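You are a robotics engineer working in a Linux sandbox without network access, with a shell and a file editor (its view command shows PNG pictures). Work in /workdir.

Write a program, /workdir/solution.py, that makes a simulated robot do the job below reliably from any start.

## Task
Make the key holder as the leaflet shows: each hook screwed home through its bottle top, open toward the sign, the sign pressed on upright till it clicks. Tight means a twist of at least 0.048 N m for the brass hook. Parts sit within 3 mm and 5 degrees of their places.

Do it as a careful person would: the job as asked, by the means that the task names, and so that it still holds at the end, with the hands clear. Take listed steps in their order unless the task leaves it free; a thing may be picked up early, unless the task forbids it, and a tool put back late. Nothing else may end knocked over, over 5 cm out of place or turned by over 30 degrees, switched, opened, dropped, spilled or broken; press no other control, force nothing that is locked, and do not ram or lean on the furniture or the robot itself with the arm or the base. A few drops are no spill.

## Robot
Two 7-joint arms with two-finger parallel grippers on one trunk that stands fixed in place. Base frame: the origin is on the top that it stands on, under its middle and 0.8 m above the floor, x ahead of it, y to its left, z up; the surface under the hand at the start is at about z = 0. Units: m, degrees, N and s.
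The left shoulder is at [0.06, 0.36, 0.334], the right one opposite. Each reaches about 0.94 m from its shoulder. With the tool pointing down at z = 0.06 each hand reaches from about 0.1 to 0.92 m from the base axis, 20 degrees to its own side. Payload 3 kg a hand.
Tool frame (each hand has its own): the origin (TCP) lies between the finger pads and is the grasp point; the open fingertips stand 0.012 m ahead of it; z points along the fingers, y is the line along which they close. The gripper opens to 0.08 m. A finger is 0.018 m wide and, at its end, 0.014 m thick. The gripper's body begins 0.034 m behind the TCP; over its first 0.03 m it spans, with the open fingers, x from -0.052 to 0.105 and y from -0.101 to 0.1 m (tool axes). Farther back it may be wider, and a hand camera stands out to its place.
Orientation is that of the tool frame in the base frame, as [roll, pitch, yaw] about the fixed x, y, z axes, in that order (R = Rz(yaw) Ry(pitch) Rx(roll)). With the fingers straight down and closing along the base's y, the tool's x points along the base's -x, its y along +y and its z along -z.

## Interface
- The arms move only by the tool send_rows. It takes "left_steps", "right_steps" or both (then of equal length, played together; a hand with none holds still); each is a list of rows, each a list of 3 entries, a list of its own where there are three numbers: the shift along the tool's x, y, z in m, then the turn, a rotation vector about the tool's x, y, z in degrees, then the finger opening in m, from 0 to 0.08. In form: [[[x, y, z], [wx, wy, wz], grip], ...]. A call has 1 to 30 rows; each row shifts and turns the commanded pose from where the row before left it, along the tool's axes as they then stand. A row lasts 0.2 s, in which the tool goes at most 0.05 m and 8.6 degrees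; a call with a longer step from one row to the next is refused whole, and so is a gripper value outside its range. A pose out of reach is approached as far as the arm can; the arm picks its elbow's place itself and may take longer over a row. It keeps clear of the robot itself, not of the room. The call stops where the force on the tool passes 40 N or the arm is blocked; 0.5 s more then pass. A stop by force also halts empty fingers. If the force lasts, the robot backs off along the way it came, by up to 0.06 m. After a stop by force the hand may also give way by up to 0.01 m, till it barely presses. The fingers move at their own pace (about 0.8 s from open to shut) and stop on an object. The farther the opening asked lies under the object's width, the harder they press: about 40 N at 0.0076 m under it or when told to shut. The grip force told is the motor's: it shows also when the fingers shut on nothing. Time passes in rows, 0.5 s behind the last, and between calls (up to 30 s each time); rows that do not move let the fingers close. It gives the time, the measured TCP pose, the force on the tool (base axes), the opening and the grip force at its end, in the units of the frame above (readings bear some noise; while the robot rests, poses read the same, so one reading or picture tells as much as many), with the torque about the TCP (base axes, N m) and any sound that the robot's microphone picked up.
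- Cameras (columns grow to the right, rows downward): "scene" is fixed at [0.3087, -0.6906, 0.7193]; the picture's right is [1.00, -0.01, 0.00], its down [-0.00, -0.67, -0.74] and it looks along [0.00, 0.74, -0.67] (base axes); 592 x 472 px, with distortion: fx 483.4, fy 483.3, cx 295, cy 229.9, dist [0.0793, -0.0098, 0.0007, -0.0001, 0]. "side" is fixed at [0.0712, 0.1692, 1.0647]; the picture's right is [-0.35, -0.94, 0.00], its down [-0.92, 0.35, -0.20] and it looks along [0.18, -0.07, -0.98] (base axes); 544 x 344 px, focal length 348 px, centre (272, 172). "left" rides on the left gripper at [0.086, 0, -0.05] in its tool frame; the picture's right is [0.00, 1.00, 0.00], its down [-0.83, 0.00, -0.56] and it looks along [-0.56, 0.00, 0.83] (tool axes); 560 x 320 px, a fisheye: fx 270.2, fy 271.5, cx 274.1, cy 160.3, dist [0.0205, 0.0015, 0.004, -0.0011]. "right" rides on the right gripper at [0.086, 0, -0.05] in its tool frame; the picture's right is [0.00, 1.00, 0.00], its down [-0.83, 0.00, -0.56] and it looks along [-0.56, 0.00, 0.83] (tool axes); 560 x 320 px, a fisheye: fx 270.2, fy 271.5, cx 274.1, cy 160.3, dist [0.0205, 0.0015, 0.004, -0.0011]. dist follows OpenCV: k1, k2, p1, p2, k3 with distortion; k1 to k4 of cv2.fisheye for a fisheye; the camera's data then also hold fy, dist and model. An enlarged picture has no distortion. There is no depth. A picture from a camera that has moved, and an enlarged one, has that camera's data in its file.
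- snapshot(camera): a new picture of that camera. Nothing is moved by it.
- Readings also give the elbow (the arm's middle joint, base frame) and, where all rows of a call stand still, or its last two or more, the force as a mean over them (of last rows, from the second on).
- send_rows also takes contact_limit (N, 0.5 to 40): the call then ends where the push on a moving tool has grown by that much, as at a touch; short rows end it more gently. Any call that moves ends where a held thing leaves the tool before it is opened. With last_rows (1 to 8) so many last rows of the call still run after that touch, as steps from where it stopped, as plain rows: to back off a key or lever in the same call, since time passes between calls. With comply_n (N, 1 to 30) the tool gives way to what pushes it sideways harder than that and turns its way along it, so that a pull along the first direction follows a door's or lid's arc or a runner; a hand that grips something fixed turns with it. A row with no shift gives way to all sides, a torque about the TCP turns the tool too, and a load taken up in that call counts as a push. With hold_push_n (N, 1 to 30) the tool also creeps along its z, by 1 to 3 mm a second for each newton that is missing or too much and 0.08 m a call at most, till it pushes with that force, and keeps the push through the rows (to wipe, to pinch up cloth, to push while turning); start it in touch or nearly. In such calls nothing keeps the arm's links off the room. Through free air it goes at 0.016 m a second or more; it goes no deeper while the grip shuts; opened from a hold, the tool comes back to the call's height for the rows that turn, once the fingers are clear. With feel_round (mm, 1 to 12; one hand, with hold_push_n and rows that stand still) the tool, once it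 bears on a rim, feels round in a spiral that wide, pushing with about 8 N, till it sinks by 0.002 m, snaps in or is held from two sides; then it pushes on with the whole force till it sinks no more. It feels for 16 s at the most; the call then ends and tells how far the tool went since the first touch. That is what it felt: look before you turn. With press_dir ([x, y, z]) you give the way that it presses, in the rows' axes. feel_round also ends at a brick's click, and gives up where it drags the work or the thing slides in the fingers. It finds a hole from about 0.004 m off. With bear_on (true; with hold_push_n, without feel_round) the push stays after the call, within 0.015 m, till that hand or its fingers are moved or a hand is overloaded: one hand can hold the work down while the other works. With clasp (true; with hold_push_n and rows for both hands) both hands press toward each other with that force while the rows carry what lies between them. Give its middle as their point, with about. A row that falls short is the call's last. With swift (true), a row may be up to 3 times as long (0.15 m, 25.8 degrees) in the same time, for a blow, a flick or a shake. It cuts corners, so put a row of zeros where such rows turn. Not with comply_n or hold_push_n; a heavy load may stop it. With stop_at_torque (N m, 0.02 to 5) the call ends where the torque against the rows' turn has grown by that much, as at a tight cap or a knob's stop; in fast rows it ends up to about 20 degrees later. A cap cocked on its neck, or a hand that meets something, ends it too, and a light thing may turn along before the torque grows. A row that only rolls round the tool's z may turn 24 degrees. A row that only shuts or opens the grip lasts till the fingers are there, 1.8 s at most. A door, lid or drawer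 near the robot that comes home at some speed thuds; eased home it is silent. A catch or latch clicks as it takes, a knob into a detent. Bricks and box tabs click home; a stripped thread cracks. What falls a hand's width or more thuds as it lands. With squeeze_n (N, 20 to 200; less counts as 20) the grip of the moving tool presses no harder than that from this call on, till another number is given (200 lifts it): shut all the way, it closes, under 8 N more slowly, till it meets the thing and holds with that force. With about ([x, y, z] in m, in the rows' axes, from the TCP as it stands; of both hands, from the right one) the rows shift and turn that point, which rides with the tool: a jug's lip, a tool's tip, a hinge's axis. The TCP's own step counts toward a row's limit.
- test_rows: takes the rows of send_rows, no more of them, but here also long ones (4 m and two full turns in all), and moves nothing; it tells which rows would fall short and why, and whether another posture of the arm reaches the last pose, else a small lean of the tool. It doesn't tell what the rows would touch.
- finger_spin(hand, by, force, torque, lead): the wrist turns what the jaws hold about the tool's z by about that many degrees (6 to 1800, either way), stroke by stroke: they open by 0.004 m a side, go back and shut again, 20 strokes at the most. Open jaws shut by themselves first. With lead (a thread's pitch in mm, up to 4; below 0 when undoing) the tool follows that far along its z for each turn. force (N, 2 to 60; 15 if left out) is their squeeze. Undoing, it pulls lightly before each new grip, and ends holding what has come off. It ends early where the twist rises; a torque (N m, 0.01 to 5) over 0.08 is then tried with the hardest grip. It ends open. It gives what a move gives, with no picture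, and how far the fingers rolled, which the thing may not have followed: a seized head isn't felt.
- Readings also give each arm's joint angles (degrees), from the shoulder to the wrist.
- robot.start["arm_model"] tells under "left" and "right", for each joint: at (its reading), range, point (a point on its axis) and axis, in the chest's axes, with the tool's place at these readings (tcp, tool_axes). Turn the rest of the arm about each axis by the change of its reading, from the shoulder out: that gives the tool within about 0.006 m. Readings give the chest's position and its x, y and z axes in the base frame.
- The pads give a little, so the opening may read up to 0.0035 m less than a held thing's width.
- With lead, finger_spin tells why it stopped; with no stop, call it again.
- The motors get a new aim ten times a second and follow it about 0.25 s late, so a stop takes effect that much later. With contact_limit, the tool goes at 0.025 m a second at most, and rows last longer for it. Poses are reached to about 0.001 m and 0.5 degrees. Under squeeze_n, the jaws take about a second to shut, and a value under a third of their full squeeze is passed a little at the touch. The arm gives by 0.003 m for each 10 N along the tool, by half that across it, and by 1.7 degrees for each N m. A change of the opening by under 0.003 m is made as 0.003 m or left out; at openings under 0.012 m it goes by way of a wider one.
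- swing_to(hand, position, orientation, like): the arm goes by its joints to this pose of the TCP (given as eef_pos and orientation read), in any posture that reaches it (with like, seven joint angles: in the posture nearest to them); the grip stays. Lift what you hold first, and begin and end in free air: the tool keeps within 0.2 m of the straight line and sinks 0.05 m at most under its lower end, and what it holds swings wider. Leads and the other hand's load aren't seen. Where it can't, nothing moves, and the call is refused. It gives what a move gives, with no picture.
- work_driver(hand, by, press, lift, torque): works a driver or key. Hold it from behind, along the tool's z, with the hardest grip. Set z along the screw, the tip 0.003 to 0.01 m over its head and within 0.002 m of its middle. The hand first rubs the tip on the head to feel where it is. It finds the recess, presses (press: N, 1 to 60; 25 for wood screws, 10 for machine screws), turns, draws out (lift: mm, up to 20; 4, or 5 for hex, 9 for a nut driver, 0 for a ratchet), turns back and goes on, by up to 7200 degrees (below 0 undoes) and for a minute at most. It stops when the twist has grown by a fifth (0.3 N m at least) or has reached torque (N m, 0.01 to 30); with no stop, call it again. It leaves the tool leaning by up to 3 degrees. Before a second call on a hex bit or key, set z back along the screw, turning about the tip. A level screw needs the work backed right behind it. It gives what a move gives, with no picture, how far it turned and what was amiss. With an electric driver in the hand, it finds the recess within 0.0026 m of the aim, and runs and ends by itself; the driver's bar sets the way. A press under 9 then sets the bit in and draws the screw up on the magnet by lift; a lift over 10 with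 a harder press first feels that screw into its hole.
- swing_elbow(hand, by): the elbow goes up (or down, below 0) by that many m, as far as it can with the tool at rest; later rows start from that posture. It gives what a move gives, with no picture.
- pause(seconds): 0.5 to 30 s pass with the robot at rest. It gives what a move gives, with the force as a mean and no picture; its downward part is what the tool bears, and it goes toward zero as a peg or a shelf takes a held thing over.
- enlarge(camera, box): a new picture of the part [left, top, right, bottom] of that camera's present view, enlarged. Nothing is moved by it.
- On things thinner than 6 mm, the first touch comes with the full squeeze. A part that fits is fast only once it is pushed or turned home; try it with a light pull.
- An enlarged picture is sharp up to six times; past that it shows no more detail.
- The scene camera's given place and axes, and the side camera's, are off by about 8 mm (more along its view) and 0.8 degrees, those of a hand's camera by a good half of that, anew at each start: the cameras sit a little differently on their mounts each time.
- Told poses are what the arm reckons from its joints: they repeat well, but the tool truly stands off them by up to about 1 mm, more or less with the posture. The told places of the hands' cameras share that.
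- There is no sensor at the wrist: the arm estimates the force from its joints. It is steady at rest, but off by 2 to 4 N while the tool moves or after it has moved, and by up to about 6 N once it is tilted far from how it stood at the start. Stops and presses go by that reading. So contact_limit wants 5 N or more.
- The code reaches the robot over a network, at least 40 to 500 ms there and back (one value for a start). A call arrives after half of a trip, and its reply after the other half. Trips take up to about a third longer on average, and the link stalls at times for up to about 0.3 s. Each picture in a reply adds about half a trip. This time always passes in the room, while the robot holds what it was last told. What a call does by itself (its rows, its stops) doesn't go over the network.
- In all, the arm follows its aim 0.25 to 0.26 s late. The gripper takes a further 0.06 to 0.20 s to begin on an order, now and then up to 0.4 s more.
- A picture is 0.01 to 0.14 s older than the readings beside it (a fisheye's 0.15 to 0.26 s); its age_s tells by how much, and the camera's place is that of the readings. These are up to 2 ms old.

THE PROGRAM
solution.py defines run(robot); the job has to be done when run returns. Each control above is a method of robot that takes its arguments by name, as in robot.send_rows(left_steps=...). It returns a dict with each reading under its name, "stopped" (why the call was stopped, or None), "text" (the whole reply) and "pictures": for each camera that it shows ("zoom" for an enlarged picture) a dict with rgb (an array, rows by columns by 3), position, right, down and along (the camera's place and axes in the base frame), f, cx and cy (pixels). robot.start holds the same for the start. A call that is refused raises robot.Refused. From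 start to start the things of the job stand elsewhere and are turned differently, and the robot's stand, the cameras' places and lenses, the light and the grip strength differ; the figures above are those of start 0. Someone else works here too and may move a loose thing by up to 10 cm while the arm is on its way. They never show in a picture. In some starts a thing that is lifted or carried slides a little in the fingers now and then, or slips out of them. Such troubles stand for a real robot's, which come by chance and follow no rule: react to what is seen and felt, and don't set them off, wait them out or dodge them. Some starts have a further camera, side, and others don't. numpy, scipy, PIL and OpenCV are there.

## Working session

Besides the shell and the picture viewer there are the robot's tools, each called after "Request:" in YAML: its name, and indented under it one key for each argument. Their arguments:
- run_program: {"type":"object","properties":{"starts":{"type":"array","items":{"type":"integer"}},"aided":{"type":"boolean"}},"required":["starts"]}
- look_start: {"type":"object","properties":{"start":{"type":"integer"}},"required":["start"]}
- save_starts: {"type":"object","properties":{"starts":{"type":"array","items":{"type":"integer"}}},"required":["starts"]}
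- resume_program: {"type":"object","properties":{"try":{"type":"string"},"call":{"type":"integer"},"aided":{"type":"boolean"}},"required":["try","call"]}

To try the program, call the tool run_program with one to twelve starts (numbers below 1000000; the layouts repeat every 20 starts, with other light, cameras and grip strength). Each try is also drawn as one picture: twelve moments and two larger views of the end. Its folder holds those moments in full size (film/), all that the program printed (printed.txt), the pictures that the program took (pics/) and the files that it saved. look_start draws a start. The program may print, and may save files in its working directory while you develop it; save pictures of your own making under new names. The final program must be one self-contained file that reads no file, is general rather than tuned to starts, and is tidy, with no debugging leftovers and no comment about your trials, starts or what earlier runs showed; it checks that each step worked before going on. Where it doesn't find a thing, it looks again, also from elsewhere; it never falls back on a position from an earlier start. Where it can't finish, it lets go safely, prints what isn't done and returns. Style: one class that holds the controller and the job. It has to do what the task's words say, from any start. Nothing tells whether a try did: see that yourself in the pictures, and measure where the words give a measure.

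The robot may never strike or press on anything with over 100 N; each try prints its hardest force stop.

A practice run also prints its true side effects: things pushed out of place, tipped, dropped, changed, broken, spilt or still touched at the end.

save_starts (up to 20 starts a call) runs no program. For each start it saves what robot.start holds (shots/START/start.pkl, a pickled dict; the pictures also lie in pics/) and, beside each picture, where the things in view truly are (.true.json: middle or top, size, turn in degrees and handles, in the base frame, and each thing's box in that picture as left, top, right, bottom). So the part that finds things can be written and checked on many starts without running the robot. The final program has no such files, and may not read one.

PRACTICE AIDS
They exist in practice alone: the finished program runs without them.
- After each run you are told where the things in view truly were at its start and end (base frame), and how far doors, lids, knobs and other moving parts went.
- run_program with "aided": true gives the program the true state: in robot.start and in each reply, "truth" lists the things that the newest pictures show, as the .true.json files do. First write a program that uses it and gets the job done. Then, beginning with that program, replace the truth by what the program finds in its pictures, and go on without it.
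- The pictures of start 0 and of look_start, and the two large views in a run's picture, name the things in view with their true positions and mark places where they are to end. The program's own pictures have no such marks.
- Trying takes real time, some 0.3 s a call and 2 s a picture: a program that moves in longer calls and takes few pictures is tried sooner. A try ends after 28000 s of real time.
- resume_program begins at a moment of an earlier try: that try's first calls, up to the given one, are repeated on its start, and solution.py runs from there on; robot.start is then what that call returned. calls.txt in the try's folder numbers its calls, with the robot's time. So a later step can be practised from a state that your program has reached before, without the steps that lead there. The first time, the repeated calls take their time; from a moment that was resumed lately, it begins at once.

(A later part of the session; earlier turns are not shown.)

```bash
cd /workdir && cat src/c_camera.py src/d_find.py
```

```text
    # ---- Cameras ----

    @staticmethod
    def told_camera(picture):
        pose = np.eye(4)
        pose[:3, :3] = Rotation.from_matrix(np.c_[picture['right'], picture['down'], picture['along']]).as_matrix()
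        pose[:3, 3] = picture['position']
        return pose

    def project(self, picture, points):
        x, y, z = np.moveaxis(self.carry(np.linalg.inv(picture['eye']), points), -1, 0)
        if picture.get('model') == 'fisheye':
            aside = np.maximum(np.hypot(x, y), 1e-9)
            angle = np.arctan2(aside, z)
            scale = angle * (1 + sum(k * angle ** (2 * n + 2) for n, k in enumerate(picture['dist']))) / aside
        else:
            scale = 1 / np.maximum(z, 1e-3)
        return np.stack([picture['cx'] + picture['f'] * scale * x,
                         picture['cy'] + picture.get('fy', picture['f']) * scale * y], -1)

    @staticmethod
    def sight(picture, pixel):
        """The direction in which a pixel of an enlarged picture looks."""
        ray = picture['eye'][:3, :3] @ (pixel[0] - picture['cx'], pixel[1] - picture['cy'], picture['f'])
        return ray / np.linalg.norm(ray)

    @staticmethod
    def pixels_per_metre(picture, point):
        return picture['f'] / np.linalg.norm(point - picture['eye'][:3, 3])

    @staticmethod
    def sample(image, pixels):
        pixels = np.asarray(pixels, np.float32)
        return cv2.remap(image, pixels[..., 0], pixels[..., 1], cv2.INTER_LINEAR)

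    def photo(self, points=None):
        """A picture of the working hand's camera: all its view, or the part round some points, enlarged."""
        hand = self.hand
        if points is None:
            reply = self.robot.snapshot(camera=hand)
            picture = reply['pictures'][hand]
        else:
            eye = self.measured(hand) @ self.mount[hand] @ self.mount_error[hand]
            pixels = self.project({**self.lens[hand], 'eye': eye}, points)
            limit = np.array(self.lens[hand]['rgb'].shape[1::-1]) - 1
            side = np.clip(np.ptp(pixels, axis=0).max(), 70, limit.min())
            corner = np.clip((pixels.min(0) + pixels.max(0) - side) / 2, 0, limit - side)
            reply = self.robot.enlarge(camera=hand, box=[int(edge) for edge in (*corner, *(corner + side))])
            picture = reply['pictures']['zoom']
        self.reading.update(reply)
        return {**picture, 'eye': self.told_camera(picture) @ self.mount_error[hand], 'tool': self.measured(hand)}

    def viewpoint(self, hand, target, distance, heading, lean):
        """The pose of the tool from which its camera looks straight at a target."""
        tool = self.downward((0, 0, 0), heading, lean)
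        tool[:3, 3] = target - self.carry(tool @ self.mount[hand], (0, 0, distance))
        return tool

    def plan_view(self, picture, frame, size, step):
        """What a picture shows of a frame's xy plane, true to scale, and the place of each of its cells."""
        xs, ys = (np.arange(-round(side / 2 / step), round(side / 2 / step) + 1) * step for side in size)
        places = self.carry(frame, np.stack([*np.meshgrid(xs, ys), np.zeros((len(ys), len(xs)))], -1))
        shrink = self.pixels_per_metre(picture, frame[:3, 3]) * step
        image = cv2.GaussianBlur(picture['rgb'], (0, 0), shrink / 2) if shrink > 1.5 else picture['rgb']
        return self.sample(image, self.project(picture, places)), places

    def likeness(self, rgb, tint, leniency=0.0):
        """From 0 to 1, how well each pixel has a colour."""
        hue, leeway, least = tint
        hsv = cv2.cvtColor(rgb.astype(np.float32) / 255, cv2.COLOR_RGB2HSV)
        return (np.clip(1.5 - np.abs(self.wrapped(hsv[..., 0] - hue)) / (leeway * (1 + leniency)), 0, 1)
                * np.clip((hsv[..., 1] - least * (1 - leniency / 2)) / 0.15 + 0.5, 0, 1)
                * np.clip(hsv[..., 2] / 0.05 - 1, 0, 1)).astype(np.float32)

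    @staticmethod
    def contrast(picture):
        """The picture in colours in which shading counts less than a change of hue."""
        lab = cv2.cvtColor(picture['rgb'].astype(np.float32) / 255, cv2.COLOR_RGB2Lab)
        return lab * np.float32((0.6, 1, 1))

    def find_hole(self, picture, point, radius, leeway, tint):
        """The pixel of a hole with the tint all round it, within leeway of where a point shows. Else None."""
        scale = self.pixels_per_metre(picture, point)
        zoom = 4 / (radius * scale)
        half = int(leeway * scale * zoom) + 10
        steps = np.arange(-half, half + 1) / zoom
        pixels = self.project(picture, point) + np.stack(np.meshgrid(steps, steps), -1)
        image = cv2.GaussianBlur(picture['rgb'], (0, 0), 0.5 / zoom) if zoom < 0.7 else picture['rgb']
        patch = self.sample(image, pixels).astype(np.float32)
        smooth = cv2.GaussianBlur(patch, (0, 0), 1.5)
        around = np.array([np.roll(smooth, np.round(shift[1::-1]).astype(int), (0, 1))
                           for shift in self.ring(8.5, count=12)])
        brighter = np.maximum(np.linalg.norm(around, axis=3), np.linalg.norm(smooth, axis=2))
        score = np.min(np.linalg.norm(around - smooth, axis=3) / (brighter + 1), 0)
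        score *= np.mean([self.likeness(shifted, tint, 1.0) for shifted in around], 0)
        row, column = np.add(np.unravel_index(score[9:-9, 9:-9].argmax(), score[9:-9, 9:-9].shape), 9)
        if score[row, column] < 0.15:
            return None
        near, rim = np.s_[row - 7:row + 8, column - 7:column + 8], np.median(around[:, row, column], 0)
        inward = smooth[row, column] - rim
        weights = np.clip(2 * (patch[near] - rim) @ inward / (inward @ inward + 1e-6) - 0.4, 1e-6, 1)[..., None]
        return (pixels[near] * weights).sum((0, 1)) / weights.sum()

    # ---- Fitting outlines to pictures ----

    @staticmethod
    def closed(corners):
        return np.stack([corners, np.roll(corners, -1, 0)], 1)

    @staticmethod
    def dotted(pieces):
        """Points along the straight pieces of an outline, with its direction at each."""
        lengths = np.linalg.norm(pieces[:, 1] - pieces[:, 0], axis=1)
        counts = np.ceil(lengths / (2 * MM)).astype(int)
        shares = np.concatenate([(np.arange(count) + 0.5) / count for count in counts])[:, None]
        first, last = np.repeat(pieces, counts, 0).transpose(1, 0, 2)
        return first + (last - first) * shares, (last - first) / np.repeat(lengths, counts)[:, None]

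    def silhouette(self, picture, pose, profile, count=48):
        """The outline, in its own frame, of a turned part with a profile of (radius, height)."""
        points = np.vstack([self.ring(radius, height, count) for radius, height in profile])
        pixels = self.project(picture, self.carry(pose, points)).astype(np.float32)
        return self.closed(points[cv2.convexHull(pixels, returnPoints=False)[:, 0]])

    def in_view(self, picture, points):
        """Which points lie inside the picture and clear of the fingers in it."""
        pixels = self.project(picture, points)
        size = picture['rgb'].shape[1::-1]
        covered = np.zeros(size[::-1], np.uint8)
        half = self.width() / 2 - MM
        for side in (1, -1):
            for solid in ((-0.0095, 0.0095, half, half + 0.017, -0.008, FINGERTIP + MM),
                          (-0.011, 0.011, half + 0.002, half + 0.028, -0.034, -0.006)):
                corners = self.project(picture, self.carry(picture['tool'], self.filled(solid, 1) * (1, side, 1)))
                cv2.fillConvexPoly(covered, cv2.convexHull(corners.astype(np.int32)), 1)
        inside = np.clip(pixels, 3, np.subtract(size, 4))
        return np.all(inside == pixels, -1) & (covered[inside[..., 1].astype(int), inside[..., 0].astype(int)] == 0)

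    def edges(self, picture, image, points, tangents, reach):
        """Across the outline at each point, the strongest edge within reach: its pixel, normal and strength."""
        pixels = self.project(picture, points)
        along = self.project(picture, points + 0.1 * MM * tangents) - pixels
        along /= np.linalg.norm(along, axis=1, keepdims=True) + 1e-9
        normals = along[:, ::-1] * (1, -1)
        offsets = np.arange(-np.ceil(2 * reach) - 2, np.ceil(2 * reach) + 3) / 2
        across = pixels[:, None] + offsets[:, None] * normals[:, None]
        profiles = np.mean([self.sample(image, across + slide * along[:, None]) for slide in (-1.5, 0, 1.5)], 0)
        slopes = np.linalg.norm(profiles[:, 2:] - profiles[:, :-2], axis=2)
        best = (slopes * (1 - 0.4 * (offsets[1:-1] / offsets[-1]) ** 2))[:, 1:-1].argmax(1) + 1
        before, peak, after = (slopes[np.arange(len(best)), best + shift] for shift in (-1, 0, 1))
        between = np.clip((after - before) / (2 * np.maximum(2 * peak - before - after, 1e-6)), -1, 1)
        return pixels + (offsets[best + 1] + between / 2)[:, None] * normals, normals, peak

    def fit(self, picture, guess, outline, slack, reaches, start=None):
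        """The pose at which a part's outline lies on the picture's edges, and the share of it that does.

        Slack tells how far the pose may be off the guess: in mm along its axes and in degrees about them.
        """
        image = cv2.GaussianBlur(self.contrast(picture), (0, 0), 0.8)
        step = self.between(guess, guess if start is None else start)
        change, slack = np.r_[step[:3, 3] / MM, self.turn_of(step)], np.array(slack, float)
        scale = self.pixels_per_metre(picture, guess[:3, 3]) * MM
        noise = max(0.12 * scale, 0.35)

        def placed(change):
            return guess @ self.pose(change[:3] * MM, change[3:])

        for reach in reaches:
            points, tangents = self.dotted(outline(placed(change)))
            seen = self.in_view(picture, self.carry(placed(change), points))
            if seen.sum() < 0.3 * len(seen):
                return guess, 0.0
            points, tangents = points[seen], tangents[seen] @ placed(change)[:3, :3].T
            found, normals, strength = self.edges(picture, image, self.carry(placed(change), points), tangents,
                                                  reach * scale)
            trust = np.clip(strength / np.median(strength), 0, 1) * 20 / len(points)

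            def misses(change):
                return np.sum((self.project(picture, self.carry(placed(change), points)) - found) * normals, 1) / noise

            for _ in range(3):
                miss = misses(change)
                slopes = np.array([(misses(change + nudge) - miss) / 0.01 for nudge in 0.01 * np.eye(6)])
                weighted = slopes * trust / (1 + (miss / max(1.5, reach * scale / noise / 3)) ** 2)
                change = change - np.linalg.solve(weighted @ slopes.T + np.diag(slack ** -2),
                                                  weighted @ miss + change / slack ** 2)
        return placed(change), np.mean((np.abs(misses(change)) < 2) & (strength > 0.7))

    def best_of(self, picture, poses, points, tangents, walls):
        """Of many poses, the one that puts most of an outline on edges; a point counts where its wall shows."""
        scale = self.pixels_per_metre(picture, poses[0, :3, 3]) * MM
        image = cv2.GaussianBlur(self.contrast(picture), (0, 0), 0.45 * scale)
        axes = poses[:, :3, :3].transpose(0, 2, 1)
        places = points @ axes + poses[:, None, :3, 3]
        pixels = self.project(picture, places)
        along = self.project(picture, places + MM * tangents @ axes) - pixels
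        along /= np.linalg.norm(along, axis=2, keepdims=True) + 1e-9
        down, right = (self.sample(slope, pixels) * scale for slope in np.gradient(image, axis=(0, 1)))
        strength = np.linalg.norm(right * along[..., 1:] - down * along[..., :1], axis=2)
        shown = np.sum((walls @ axes) * (picture['eye'][:3, 3] - places), 2) > 0
        return poses[np.argmax(np.sum(shown * strength / (strength + 6), 1) / (shown.sum(1) + 4))]

    def top_outline(self, picture, pose, sunk):
        """The outline of a top and its hole; of one that may be sunk in a seat, only that of its face."""
        if sunk:
            outer = self.closed(self.ring(*TOP_PROFILE[2]))
        else:
            outer = self.silhouette(picture, pose, TOP_PROFILE)
        return np.vstack([outer, self.closed(self.ring(TOP_HOLE, TOP_HEIGHT, 16))])

    def fit_top(self, picture, colour, guess, leeway, tilts, slack, sunk=False):
        """The pose of a top in an enlarged picture: first by its hole, then by its outline. None if it isn't there."""
        face = self.carry(guess, (0, 0, TOP_HEIGHT))
        hole = self.find_hole(picture, face, TOP_HOLE, leeway, TOPS[colour])
        if hole is None:
            return None
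        eye, ray = picture['eye'][:3, 3], self.sight(picture, hole)
        faces = eye + np.outer(np.linalg.norm(face - eye) + np.linspace(-leeway, leeway, 9), ray)
        turns = self.filled((-tilts, tilts, -tilts, tilts, 0, 0), 6)
        turns = np.array([guess @ self.pose(turn=turn) for turn in turns if np.linalg.norm(turn) <= tilts + 4])
        poses = np.repeat(turns, len(faces), 0)
        poses[:, :3, 3] = np.tile(faces, (len(turns), 1)) - TOP_HEIGHT * poses[:, :3, 2]
        circle = self.ring(1.0, count=32)
        rims = np.vstack([self.ring(*TOP_PROFILE[2], 32), self.ring(*TOP_PROFILE[0], 32)])
        start = self.best_of(picture, poses, rims, np.tile(np.cross(UP, circle), (2, 1)),
                             np.vstack([np.tile(UP, (32, 1)), circle * (not sunk)]))
        pose, share = self.fit(picture, guess, lambda pose: self.top_outline(picture, pose, sunk), slack,
                               (1.3, 0.9, 0.6, 0.45), start)
        return pose if share > 0.6 else None

    def fit_seat(self, picture, colour):
        """The frame of a seat's floor from an enlarged picture, or None if it doesn't show."""
        guess = self.seat(colour)
        hole = self.find_hole(picture, guess[:3, 3], PILOT_RADIUS, 0.005, TEAL)
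        if hole is None:
            return None
        eye, ray = picture['eye'][:3, 3], self.sight(picture, hole)
        guess[:3, 3] = eye + ray * (guess[2, 3] - eye[2]) / ray[2]
        outline = np.vstack([self.closed(self.ring(PILOT_RADIUS, 0.0, 24)),
                             self.closed(self.ring(SEAT_RADIUS, PLAQUE[5] - SEAT_FLOOR))])
        return self.fit(picture, guess, lambda pose: outline, (1, 1, 0.5, 0.05, 0.05, 0.01), (0.5, 0.35, 0.3))[0]

    def fit_pegs(self, picture):
        """The frame in which the sign lies on the plaque, from the two pegs in a picture. None if one doesn't show."""
        guess, places = self.sign_place(), []
        for side in (1, -1):
            foot = guess @ self.pose((side * PEG_Y, 0, 0))
            view, cells = self.plan_view(picture, self.raised(foot, 0.004), (0.026, 0.026), 0.25 * MM)
            lab = self.contrast({'rgb': view})
            brown = cv2.filter2D(lab[..., 1] - np.median(lab[..., 1]), -1, self.disc(17))[26:-26, 26:-26]
            if brown.max() < 8:
                return None
            start = foot.copy()
            start[:2, 3] = cells[26:-26, 26:-26].reshape(-1, 3)[brown.argmax(), :2]
            pose, share = self.fit(picture, start, lambda pose: self.silhouette(picture, pose, PEG_PROFILE),
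                                   (2, 2, 0.05, 0.05, 0.05, 0.01), (1.2, 0.8, 0.5))
            if share < 0.5:
                return None
            places.append(pose[:3, 3])
        eye, along = picture['eye'][:3, 3], places[0] - places[1]
        stretch = 2 * PEG_Y / np.linalg.norm(along)
        if abs(stretch - 1) > 0.03:
            return None
        return self.pose(eye + (np.mean(places, 0) - eye) * stretch, np.degrees(np.arctan2(along[1], along[0])) * UP)

    @staticmethod
    def disc(radius):
        rows, columns = np.ogrid[-radius:radius + 1, -radius:radius + 1]
        inside = (np.hypot(rows, columns) <= radius).astype(np.float32)
        return inside / inside.sum()

    def drawing(self, outlines, heading, half, step):
        """Filled outlines, turned by a heading, on a square of cells about their origin."""
        canvas = np.zeros((8 * half + 4,) * 2, np.uint8)
        turned = self.pose(turn=heading * UP)[:2, :2]
        for outline in outlines:
            cv2.fillPoly(canvas, [np.round(outline @ turned.T * 4 / step + 4 * half + 1.5).astype(np.int32)], 255)
        return cv2.resize(canvas, (2 * half + 1,) * 2, interpolation=cv2.INTER_AREA).astype(np.float32) / 255

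    def sign_outline(self):
        face = self.filled(SIGN[:4] + (SIGN[5],) * 2, 1)[[0, 1, 3, 2]]
        return np.vstack([self.closed(face)] + [self.closed(np.c_[letter, np.full(len(letter), SIGN[5])])
                                                for letter in LETTERS])

    def fit_sign(self, picture, guesses, slack):
        """The pose of the sign: first by its word, near one of the guesses, then by all its edges. Else None."""
        step, best = 0.5 * MM, (0.55, None, None)
        for guess in guesses:
            view, cells = self.plan_view(picture, guess @ self.pose((0, 0, SIGN[5])), (0.08, 0.08), step)
            for heading in np.add.outer((0, 180), np.arange(-12, 13, 4)).ravel():
                word = self.drawing(LETTERS, heading, 50, step)[22:-22]
                match = cv2.matchTemplate(-view[..., 1].astype(np.float32), word, cv2.TM_CCOEFF_NORMED)
                row, column = np.unravel_index(match.argmax(), match.shape)
                if match.max() > best[0]:
                    start = guess @ self.pose(turn=heading * UP)
                    start[:3, 3] = cells[row + 28, column + 50] - SIGN[5] * guess[:3, 2]
                    best = (match.max(), start, heading)
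        if best[1] is None:
            return None
        outline = self.sign_outline()
        pose, share = self.fit(picture, best[1], lambda pose: outline, slack, (1.5, 1.2, 1.0, 0.8, 0.6))
        return pose if share > 0.6 else None

    def hook_outline(self, picture, pose):
        """The edges of a hook, in its own frame, that the wire itself doesn't hide from the camera."""
        eye = self.carry(np.linalg.inv(pose), picture['eye'][:3, 3])
        wire = np.vstack([np.linspace(first, last, int(np.linalg.norm(last - first) / (2 * MM)) + 1, endpoint=False)
                          for first, last in zip(WIRE, WIRE[1:])] + [WIRE[-1:]])
        pieces = self.closed(wire)[:-1]
        aside = np.cross(pieces[:, 1] - pieces[:, 0], pieces[:, 0] - eye)[:, None]
        aside *= WIRE_RADIUS / (np.linalg.norm(aside, axis=2, keepdims=True) + 1e-12)
        thread = self.silhouette(picture, pose, THREAD_PROFILE, 8)
        pieces = np.vstack([pieces + aside, pieces - aside, self.silhouette(picture, pose, COLLAR_PROFILE, 24),
                            thread[thread[..., 2].min(1) < THREAD_PROFILE[0][1]]])
        rays = pieces.mean(1) - eye
        lengths = np.linalg.norm(rays, axis=1, keepdims=True)
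        along = rays / lengths @ (wire - eye).T
        hidden = (along < lengths - 3 * MM) & (np.sum((wire - eye) ** 2, 1) - along ** 2 < (0.8 * WIRE_RADIUS) ** 2)
        return pieces[~hidden.any(1)]

    def fit_hook(self, picture, guess, moves, slack, sunk=False):
        """The pose of a hook: first the best of some moves from the guess, then by all its edges. Else None."""
        def outline(pose):
            pieces = self.hook_outline(picture, pose)
            return pieces[pieces[..., 2].min(1) > THREAD_PROFILE[0][1] + MM] if sunk else pieces

        points, tangents = self.dotted(outline(guess))
        toward = self.carry(np.linalg.inv(guess), picture['eye'][:3, 3]) - points
        poses = np.array([guess @ self.pose(move[:3] * MM, move[3:]) for move in moves])
        start = self.best_of(picture, poses, points, tangents, toward)
        pose, share = self.fit(picture, guess, outline, slack, (1.0, 0.8, 0.6, 0.45), start)
        return pose if share > 0.55 else None

    # ---- Finding the work ----

    def seat(self, colour):
        return self.plaque @ self.pose((SEAT_X, (2 - list(TOPS).index(colour)) * SEAT_PITCH, SEAT_FLOOR))

    def sign_place(self):
        return self.plaque @ self.pose((SIGN_X, 0, PLAQUE[5]), -90 * UP)

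    def place_of(self, name):
        return self.seat(name) if name in TOPS else self.sign_place()

    @staticmethod
    def title(name):
        return name + ' top' if name in TOPS else name

    def spot_plaque(self, picture):
        """The frame of the plaque, if a picture shows all of it."""
        step = 2 * MM
        view, cells = self.plan_view(picture, self.pose((0.4, 0, PLAQUE[5])), (0.7, 1.4), step)
        teal = cv2.morphologyEx((self.likeness(view, TEAL) > 0.5).astype(np.uint8), cv2.MORPH_OPEN, np.ones((5, 5)))
        for blob in cv2.findContours(teal, cv2.RETR_EXTERNAL, cv2.CHAIN_APPROX_SIMPLE)[0]:
            (column, row), sides, angle = cv2.minAreaRect(blob)
            if np.allclose(np.sort(sides) * step, (2 * PLAQUE[1], 2 * PLAQUE[3]), atol=0.02):
                heading = (angle + 90 * (sides[0] > sides[1]) + 90) % 180 - 90
                return self.pose(cells[0, 0] * (1, 1, 0) + (column * step, row * step, 0), heading * UP)
        return None

    def overview(self, hand, point):
        """A picture straight down from high over a point of the table."""
        self.use(hand)
        self.travel(self.viewpoint(hand, np.r_[point, 0.0], 0.42, 180, 34), 0.08)
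        return self.photo()

    def survey(self):
        """Finds the plaque, trues up both hand cameras on it and notes where the parts lie."""
        for hand in SIDE:
            self.hand = hand
            self.move(self.raised(self.aim[hand], max(0.0, PARK_HEIGHT - self.aim[hand][2, 3])))
            self.park()
        for point in ((0.33, 0.12), (0.33, -0.05), (0.33, 0.3), (0.45, 0.0)):
            picture = self.overview('left', point)
            self.plaque = self.spot_plaque(picture)
            if self.plaque is not None:
                break
        else:
            raise RuntimeError('the plaque is nowhere in sight')
        self.parts = {colour + ' hook': self.rack_place(colour) for colour in TOPS}
        self.calibrate(picture)
        self.calibrate(self.overview('right', self.carry(self.plaque, (0.03, -0.15, 0))[:2]))
        self.parts.update({colour + ' hook': self.rack_place(colour) for colour in TOPS})

    def calibrate(self, overview):
        """Finds how the hand's camera truly sits from views of the pilot holes, then reads its overview."""
        hand, side, pictures = self.hand, SIDE[self.hand], []
        for along, heading, lean in ((-0.03, 180, 30), (-0.07, 180, 0), (-0.03, 180 - 80 * side, 0),
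                                     (-0.01, 180 - 160 * side, 0)):
            target = self.carry(self.plaque, (SEAT_X, along * side, SEAT_FLOOR))
            self.travel(self.viewpoint(hand, target, 0.23, self.heading_of(self.plaque) + heading, lean))
            pictures.append(self.photo())
        holes = np.array([self.between(self.plaque, self.seat(colour))[:3, 3] for colour in TOPS])
        plaque, change = self.plaque, np.zeros(10)

        def trued(change):
            error = self.pose(change[:3] * MM, change[3:6])
            return ([{**picture, 'eye': self.told_camera(picture) @ error} for picture in pictures], error,
                    plaque @ self.pose(change[6:9] * MM, change[9] * UP))

        def misses(change):
            views, _, frame = trued(change)
            return np.concatenate([self.project(views[view], self.carry(frame, hole)) - pixel
                                   for view, hole, pixel in seen] + [0.2 * change / (5, 5, 5, 1, 1, 1, 9, 9, 0.7, 3)])

        for leeway in (0.013, 0.004):
            views, _, frame = trued(change)
            seen = [(view, hole, self.find_hole(views[view], point, PILOT_RADIUS, leeway, TEAL))
                    for view in range(len(views)) for hole, point in zip(holes, self.carry(frame, holes))
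                    if self.in_view(views[view], point)]
            seen = [sighting for sighting in seen if sighting[2] is not None]
            change = least_squares(misses, change, loss='soft_l1', f_scale=0.4).x
        if len(seen) < 9 or np.median(np.abs(misses(change))) > 0.5:
            raise RuntimeError("the plaque's seats don't show")
        _, self.mount_error[hand], self.plaque = trued(change)
        self.notice({**overview, 'eye': self.told_camera(overview) @ self.mount_error[hand]})

    def resting(self, name, point, heading=0.0):
        """The pose in which a part whose middle is over a point most likely lies."""
        x, y, _ = self.carry(np.linalg.inv(self.plaque), point)
        over = np.array([x - np.clip(x, *BOARD[:2]), y - np.clip(y, *BOARD[2:4]), 0.0])
        beyond = np.linalg.norm(over)
        if 0 < beyond < 0.013 and name in TOPS:
            middle = self.pose((x, y, 0.012), 30 * np.cross(UP, over / beyond))
            return self.plaque @ middle @ self.pose((0, 0, -TOP_HEIGHT / 2))
        on_plaque = abs(x) < PLAQUE[1] and abs(y) < PLAQUE[3]
        height = PLAQUE[5] if on_plaque else BOARD[5] if beyond < 0.005 else 0.0
        return self.plaque @ self.pose((x, y, height), (heading - self.heading_of(self.plaque)) * UP)

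    def spot_top(self, view, cells, colour, step):
        """The cell of a plan view at which a top of that colour shows best, and how well."""
        tinted = self.likeness(view, TOPS[colour])
        inner, middle, outer = (cv2.filter2D(tinted, -1, self.disc(round(radius / step)))
                                for radius in (0.015, 0.024, 0.032))
        score = inner - 1.5 * np.maximum(0, (outer * 32 ** 2 - middle * 24 ** 2) / (32 ** 2 - 24 ** 2))
        return score.max(), cells.reshape(-1, 3)[score.argmax()], 0.0

    def spot_sign(self, view, cells, step):
        """The cell of a plan view at which the sign shows best, how well, and its heading."""
        brightest = view.max(2).astype(np.float32)
        white = np.clip(1.25 - (1 - view.min(2) / (brightest + 1)) / 0.28, 0, 1)
        white *= np.clip(brightest / np.percentile(brightest, 98), 0, 1)
        face = self.sign_outline()[:4, 0, :2]
        best = (0.0, None, 0.0)
        for heading in range(0, 180, 6):
            inner, outer, word = (self.drawing([outline], heading, round(0.078 / step), step)
                                  for outline in (face, face + 0.012 * np.sign(face), face * (0.35, 0.7)))
            ends, border = inner - word, outer - inner
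            score = cv2.filter2D(white, -1, ends / ends.sum() - 0.6 * border / border.sum() - 0.4 * word / word.sum())
            if score.max() > best[0]:
                best = (score.max(), cells.reshape(-1, 3)[score.argmax()], heading + self.heading_of(self.plaque))
        return best

    def notice(self, picture):
        """Notes where a wide picture shows the loose parts. Returns the names of those that it shows."""
        step, height, shown = 2 * MM, 0.018, []
        view, cells = self.plan_view(picture, self.plaque @ self.pose((0.025, 0, height)), (0.44, 0.9), step)
        eye = picture['eye'][:3, 3]
        view[np.linalg.norm(cells - eye, axis=2) > 2.4 * eye[2]] = 0
        for name in self.loose:
            score, point, heading = (self.spot_top(view, cells, name, step) if name in TOPS
                                     else self.spot_sign(view, cells, step))
            if score < 0.4:
                continue
            face = self.resting(name, point)[2, 3] + (0.008 if name in TOPS else SIGN[5])
            pose = self.resting(name, eye + (point - eye) * (eye[2] - face) / (eye[2] - point[2]), heading)
            known = self.parts.get(name)
            doubt = 0.01 + 0.006 * np.linalg.norm((point - eye)[:2]) / eye[2]
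            if known is None or (np.linalg.norm((pose - known)[:2, 3]) > doubt and self.in_view(picture, known[:3, 3])):
                self.parts[name] = pose
            if np.linalg.norm((pose - self.parts[name])[:2, 3]) <= doubt:
                shown.append(name)
        return shown

    def search(self, name):
        """Looks for a part from several places, until it shows."""
        self.parts.pop(name, None)
        side = SIDE[self.hand or 'left']
        for x, y in ((0.03, 0.1), (0.03, 0.3), (0.12, 0.0), (0.03, -0.1), (0.03, -0.3), (-0.03, 0.0)):
            hand = 'left' if (y or 1) * side > 0 else 'right'
            if name in self.notice(self.overview(hand, self.carry(self.plaque, (x, y * side, 0))[:2])):
                return
        raise RuntimeError(f'the {self.title(name)} is nowhere in sight')

    def near_seat(self, colour, pose):
        return np.linalg.norm((pose - self.seat(colour))[:2, 3]) < 0.012

    def measure(self, name):
        """Looks closely at a part from where the hand is. Tells whether its pose is now known well."""
        before = self.parts[name]
        wide = self.photo()
        shown = name in self.notice(wide)
        guess = self.parts[name]
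        if np.linalg.norm((guess - before)[:2, 3]) > 0.025:
            return False
        if name in TOPS:
            picture = self.photo(self.carry(guess, self.ring(0.03, TOP_HEIGHT / 2, 8)))
            pose = self.fit_top(picture, name, guess, 0.012, 42, (20, 20, 5, 30, 30, 0.01), self.near_seat(name, guess))
        else:
            pose = self.fit_sign(wide, [guess], (5, 5, 3, 15, 5, 5))
        if pose is not None:
            self.parts[name] = pose
        elif not shown:
            del self.parts[name]
        return pose is not None
```

```bash
cd /workdir && cat src/e_job.py
```

```text
    # ---- Picking up and putting down ----

    def top_holds(self, pose, leans):
        """The ways to hold a top: the tool's pose, the cost, and its lean to the top if it can be seated held so."""
        axis, middle, holds = pose[:3, 2], self.carry(pose, TOP_HEIGHT / 2 * UP), []
        for lean, heading in self.combinations(leans, range(0, 360, 15)):
            ahead, aside = self.pose(turn=heading * UP)[:3, :2].T
            for roll in {0, int(np.clip(-np.degrees(np.arctan2(axis @ aside, axis[2])), -9, 9) / 3) * 3}:
                tool = self.pose(turn=roll * ahead) @ self.downward((0, 0, 0), heading, lean)
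                x, y, z = axis @ tool[:3, :3]
                skew, slant = abs(np.degrees(np.arcsin(y))), np.degrees(np.arctan2(x, -z))
                steep = max(0.0, abs(slant) / 45 - 1)
                height = TOP_GRIP - TOP_HEIGHT / 2 - 0.002 * steep - 0.0045 * np.clip((skew - 5) / 10, 0, 1)
                tool[:3, 3] = middle + height * tool[:3, :3] @ (x, 0, z) / np.hypot(x, z)
                holds.append((self.backed(tool, 0.008 * steep), max(slant, -2 * slant) / 45 + skew / 12,
                              round(slant / 5) * 5 if skew < 5 and -4 < slant < 34 else None))
        return holds

    def sign_holds(self, pose, leans):
        """The ways to hold the sign: the tool's pose, the cost, and which end it holds if it can be mounted held so."""
        rolls = (0, 8, -8, 16, -16) if self.tilt_of(pose) > 8 else (0,)
        return [(pose @ self.downward((along, 0, SIGN_GRIP + rise + abs(lean) * 0.04 * MM), heading, lean)
                 @ self.pose(turn=(roll, 0, 0)), max(lean, -2 * lean) / 45 + abs(roll) / 16 + rise / 0.004,
                 (heading, rise) if along != 0 and lean == roll == 0 else None)
                for along, heading in ((SEAT_PITCH / 2, 180), (-SEAT_PITCH / 2, 0), (0, 0), (0, 180))
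                for lean, roll, rise in self.combinations(leans, rolls, (0, 0.002, 0.004))]

    def approaches(self, tool, points, obstacles, upright=False):
        """For each hand that can come to a pose: the cost, the hand and the poses of its last stretch."""
        poses = [self.raised(tool, rise) if upright else self.backed(tool, rise) for rise in (0.055, 0.025, 0.0)]
        strains = {hand: max(self.strain(hand, pose) for pose in poses) for hand in SIDE}
        if min(strains.values()) == np.inf:
            return []
        room = min(self.room(pose, points, obstacles) for pose in poses)
        if room < 1.2 * MM:
            return []
        cost = max(0.0, 1 - room / 0.005) * 2 + self.tilt_of(tool) / 60
        return [(cost + strain, hand, poses) for hand, strain in strains.items() if strain < np.inf]

    def settings(self, name, in_hand, place):
        """The ways to bring a part, held so, to a place; a top may lie there turned any way."""
        obstacles, points = self.obstacles(but=name), self.body(GAP)
        tool = self.pose(-place[:3, 3]) @ place @ np.linalg.inv(in_hand)
        return [way for heading in (range(0, 360, 15) if name in TOPS else (0,))
                for way in self.approaches(self.pose(place[:3, 3], heading * UP) @ tool, points, obstacles, True)]

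    def grasps(self, name, pose, leans=(0, 15, -15, 30, -30, 40, 48, 55)):
        """The ways to pick up a part: cost, hand, poses, and whether it can go straight to its place from there."""
        obstacles, points = self.obstacles(but=name), self.body(GAP)
        place, onward, ways = self.raised(self.place_of(name), 0.003 * (name in TOPS)), {None: []}, []
        for tool, awkward, kind in (self.top_holds if name in TOPS else self.sign_holds)(pose, leans):
            for cost, hand, poses in self.approaches(tool, points, obstacles):
                if kind not in onward:
                    onward[kind] = self.settings(name, self.between(tool, pose), place)
                rest = min([way[0] for way in onward[kind] if way[1] == hand] + [2.5])
                ways.append((cost + awkward + rest + self.effort(hand, poses[0]), hand, poses, rest < 2.5))
        return ways

    def effort(self, hand, tool):
        turn = abs(self.wrist(hand, tool)[1] - self.wrist(hand, self.aim[hand])[1])
        return turn / 900 + 0.3 * (not self.close(self.aim[hand], tool, 0.015, 20))

    def faces_camera(self, name):
        pose = self.parts[name]
        toward = (self.aim[self.hand] @ self.mount[self.hand] - pose)[:3, 3]
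        return toward @ pose[:3, 2] > 0.5 * np.linalg.norm(toward)

    def come_to(self, name):
        """Brings a hand over a part and looks till it is sure of it. Returns the grasp; None if it is in its place."""
        exact = False
        for _ in range(8):
            if name not in self.parts:
                self.search(name)
            way = self.first_in_reach(self.grasps(name, self.parts[name]))
            if way is None:
                exact = self.slide_free(name) if exact else self.measure_from_above(name)
            elif exact and self.close(self.aim[self.hand], way[2][0], 0.015, 20):
                return way
            else:
                self.travel(way[2][0], 0.06)
                if self.faces_camera(name):
                    exact = self.measure(name)
                if not exact and name in self.parts:
                    exact = self.measure_from_above(name)
            if exact and self.in_place(name):
                return None
        raise RuntimeError(f"the {self.title(name)} doesn't show clearly")

    def pick_up(self, name, above, near, grasp):
        self.opening[self.hand] = GAP
        self.follow(self.line(self.aim[self.hand], above, 0.02) + self.line(above, near, 0.02))
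        self.settle_at(self.backed(grasp, 0.018))
        if self.feel_to(grasp, 0.004, enough=0.0015) > 0.003:
            self.move(above, 0.02)
            raise RuntimeError(f'the fingers met something at the {self.title(name)}')
        self.set_opening(0.0, squeeze_n=25 if name in TOPS else 40)
        if not 0.026 < self.width() < 0.034:
            self.set_opening(GAP)
            self.move(above, 0.02)
            raise RuntimeError(f'the fingers missed the {self.title(name)}')
        self.held = (name, self.between(self.measured(self.hand), self.parts[name]), self.width())
        self.move(self.raised(near, 0.004), 0.015)

    def slide_free(self, name):
        """Slides a part that the fingers can't get round to a place where they can. Tells if it was then measured."""
        start, obstacles, shut = self.parts[name], self.obstacles(but=name), self.body(0.0)
        solid = self.shape(name)[0][0]
        part = self.ring(TOP_RADIUS, 0.006, 16) if name in TOPS else self.filled(solid[:4] + (0.006, 0.006), 0.01)
        face, ways = self.carry(start, solid[5] * UP) + FINGERTIP * UP, []
        for shift in np.vstack([self.ring(length, count=12) for length in (0.016, 0.03, 0.05)]):
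            end = self.resting(name, start[:3, 3] + shift, self.heading_of(start))
            x, y, z = self.between(self.plaque, end)[:3, 3]
            if not (BOARD[0] + 0.006 < x < BOARD[1] - 0.006 and abs(y) < BOARD[3] - 0.02 and z < start[2, 3] + 0.004):
                continue
            if min(self.room(self.pose(-shift * share) @ end, part, obstacles) for share in (0, 0.25, 0.5, 0.75)) < MM:
                continue
            onward = min([way[0] for way in self.grasps(name, end, (0,))] + [np.inf])
            for heading in range(0, 360, 15) if onward < np.inf else ():
                tool = self.downward(face, heading)
                slid = self.pose(shift) @ tool
                ways += [(cost + onward + 20 * np.linalg.norm(shift) + self.strain(hand, slid), hand, poses + [slid], end)
                         for cost, hand, poses in self.approaches(tool, shut, obstacles)
                         if self.room(slid, shut, obstacles) > 0.003]
        way = self.first_in_reach(ways)
        if way is None:
            raise RuntimeError(f'no hand can get at the {self.title(name)}')
        above, _, touch, slid = way[2]
        self.travel(above, 0.0)
        self.settle_at(self.raised(touch, 0.009))
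        self.feel_to(self.raised(touch, -0.003), 0.0015, enough=0.004)
        self.move(self.pose((slid - touch)[:3, 3]) @ self.aim[self.hand], 0.004, hold_push_n=6)
        self.aim[self.hand] = self.measured(self.hand)
        self.move(self.raised(slid, 0.055), 0.02)
        self.parts[name] = way[3]
        return self.measure_from_above(name)

    def measure_from_above(self, name):
        """Looks closely at a part with the camera well over it."""
        target = self.parts[name][:3, 3]
        obstacles, points = self.obstacles(), self.body(0.08)
        views = [(hand, self.viewpoint(hand, target, 0.17, heading, lean), lean)
                 for hand in SIDE for heading in range(0, 360, 30) for lean in (0, 17, 34, 55)]
        way = self.first_in_reach([(self.strain(hand, tool) + abs(lean - 30) / 40 + self.effort(hand, tool), hand, [tool])
                                   for hand, tool, lean in views if self.room(tool, points, obstacles) > 0.016])
        if way is None:
            return False
        self.travel(way[2][0], 0.08)
        return self.measure(name)

    def in_place(self, name):
        pose, place = self.parts[name], self.place_of(name)
        off = self.between(place, pose)
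        if name in TOPS:
            return np.linalg.norm(off[:2, 3]) < 0.003 and abs(off[2, 3]) < 0.002 and self.tilt_of(pose) < 4
        return np.linalg.norm(off[:2, 3]) < 0.003 and abs(off[2, 3]) < 0.003 and np.linalg.norm(self.turn_of(off)) < 3

    def let_go(self, pose):
        """Opens the fingers round a part that now rests in a pose, and draws the hand back."""
        name, self.held = self.held[0], None
        self.parts[name] = pose
        self.set_opening(GAP)
        self.move(self.backed(self.aim[self.hand], 0.055), 0.03, rest=2)

    def spare_places(self, name):
        """Free places where a part can be put down to be taken anew."""
        if name in TOPS:
            places = [self.pose((0.028, y, PLAQUE[5])) for y in (-0.15, -0.1, 0.1, 0.15)]
            places += [self.pose((x, y, BOARD[5])) for x in (-0.05, 0.05) for y in (-0.25, 0.25)]
        else:
            places = [self.pose((x, y, BOARD[5]), heading * UP) for x in (-0.02, 0.06) for y in (-0.275, 0.275)
                      for heading in range(0, 360, 30)]
        points = self.filled(self.shape(name)[0][0], 0.012)
        obstacles = self.obstacles(but=name)
        return [self.plaque @ place for place in places
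                if self.room(self.raised(self.plaque @ place, 0.007), points, obstacles) > 0.006]

    def put_down(self):
        """Sets the held part down where a hand can take it well and bring it to its place."""
        name, in_hand, _ = self.held
        now = self.aim[self.hand] @ in_hand
        bottom = self.filled(self.shape(name)[0][0][:4] + (0, 0), 1)
        ways = []
        for place in self.spare_places(name):
            onward = None
            for share in (0, 0.5, 1) if self.tilt_of(now) > 8 else (0,):
                askew = self.pose(turn=share * self.swing(now[:3, 2]) @ now[:3, :3])
                askew = self.raised(askew, -self.carry(askew, bottom * (0.8 if name in TOPS else 1))[:, 2].min())
                level = place if name not in TOPS else self.pose(place[:3, 3])
                for cost, hand, poses in self.settings(name, in_hand, level @ askew):
                    if hand == self.hand:
                        if onward is None:
                            onward = min([way[0] for way in self.grasps(name, place, (0,))] + [9.0])
                        ways.append((cost + onward + share + np.linalg.norm((place - now)[:3, 3])
                                     + self.effort(hand, poses[0]), hand, poses, place))
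        way = self.first_in_reach(ways)
        if way is None:
            raise RuntimeError(f'there is no room to put the {self.title(name)} down')
        _, near, rest = way[2]
        self.travel(near)
        self.feel_to(self.raised(rest, -0.004), 0.003, enough=0.006)
        self.let_go(way[3])

    def bring(self, place, height):
        """Carries the held part to a height over a place. Tells whether the hand can get there."""
        name, in_hand, _ = self.held
        way = self.first_in_reach([(cost + self.effort(hand, poses[0]), hand, poses) for cost, hand, poses
                                   in self.settings(name, in_hand, place) if hand == self.hand])
        if way is not None:
            self.travel(self.raised(way[2][-1], height))
        return way is not None

    # ---- The tops ----

    def seat_top(self, colour):
        """One go at putting a top into its seat. Tells whether it is seen to sit there."""
        way = self.come_to(colour)
        if way is None:
            return True
        self.pick_up(colour, *way[2])
        if not (way[3] and self.bring(self.raised(self.seat(colour), 0.003), 0.035) and self.lower_top(colour)):
            self.put_down()
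            return False
        return self.measure(colour) and self.in_place(colour)

    def lower_top(self, colour):
        """Looks at the held top over its seat and sets it in. Tells whether both showed well enough for that."""
        guess = self.aim[self.hand] @ self.held[1]
        around = self.ring(0.022, 0.006, 8)
        picture = self.photo(np.vstack([self.carry(guess, around), self.carry(self.seat(colour), around)]))
        top = self.fit_top(picture, colour, guess, 0.008, 24, (4, 4, 3, 10, 10, 0.01))
        seat = self.fit_seat(picture, colour)
        if top is None or seat is None:
            return False
        level = self.pose(turn=-self.swing(top[:3, 2])) @ top
        level[:3, 3] = seat[:3, 3]
        goal = level @ self.between(top, picture['tool'])
        self.held = (colour, self.between(picture['tool'], top), self.held[2])
        if self.strain(self.hand, goal) == np.inf or self.room(
                self.raised(goal, 0.004), self.body(GAP), self.obstacles()) < 0.002:
            return False
        self.settle_at(self.raised(goal, 0.009))
        self.feel_to(self.raised(goal, -0.001), 0.0012, enough=0.0035)
        self.let_go(seat)
        return True

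    # ---- The sign ----

    def mount_sign(self):
        """One go at putting the sign on its pegs and pressing it home. Tells whether it clicked."""
        way = self.come_to('sign')
        if way is not None:
            self.pick_up('sign', *way[2])
            if not (way[3] and self.lower_sign()):
                self.put_down()
                return False
            if not (self.measure('sign') and self.in_place('sign')):
                return False
        return self.press_sign()

    def lower_sign(self):
        """Looks at the held sign and the pegs beside it, and sets it on them. Tells whether that could be done."""
        place = self.sign_place()
        way = self.first_in_reach([way for way in self.settings('sign', self.held[1], place) if way[1] == self.hand])
        if way is None:
            return False
        self.travel(self.pose(self.plaque[:3, :3] @ (-0.045, 0, 0.05)) @ way[2][-1])
        picture = self.photo()
        guess = picture['tool'] @ self.held[1]
        sign = self.fit_sign(picture, [guess], (5, 2, 3, 2, 10, 2))
        pegs = self.fit_pegs(self.photo(self.carry(place, self.filled((-0.052, 0.052, -0.01, 0.01, 0, 0.008), 1))))
        if sign is None or pegs is None:
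            return False
        self.held = ('sign', self.between(picture['tool'], sign), self.held[2])
        goal = pegs @ np.linalg.inv(self.held[1])
        if self.strain(self.hand, goal) == np.inf or self.room(goal, self.body(GAP), self.obstacles()) < 0.002:
            return False
        self.move(self.raised(goal, 0.04), 0.02)
        self.settle_at(self.raised(goal, 0.013))
        self.feel_to(self.raised(goal, -0.001), 0.0012, enough=0.0035)
        self.let_go(pegs)
        return True

    def press_sign(self):
        """Presses on the sign's middle with the shut fingers until it clicks."""
        face = self.carry(self.parts['sign'], (0, 0, SIGN[5] + FINGERTIP))
        obstacles, points = self.obstacles(but='sign'), self.body(0.0)
        way = self.first_in_reach([way for heading in (0, 180) for way in self.approaches(
            self.downward(face, self.heading_of(self.plaque) + heading), points, obstacles)])
        if way is None:
            return False
        above, near, touch = way[2]
        self.travel(above)
        self.set_opening(0.0, squeeze_n=40)
        self.settle_at(self.raised(touch, 0.008))
        self.clicked = False
        self.feel_to(self.raised(touch, -0.004), 0.002, enough=0.006)
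        for _ in range(16):
            if self.clicked or self.reading[self.hand + '_wrist_force'][2] > 36:
                break
            self.move(self.raised(self.aim[self.hand], -MM), rest=1, contact_limit=40)
        self.move(above, 0.02, rest=1)
        return self.clicked
```

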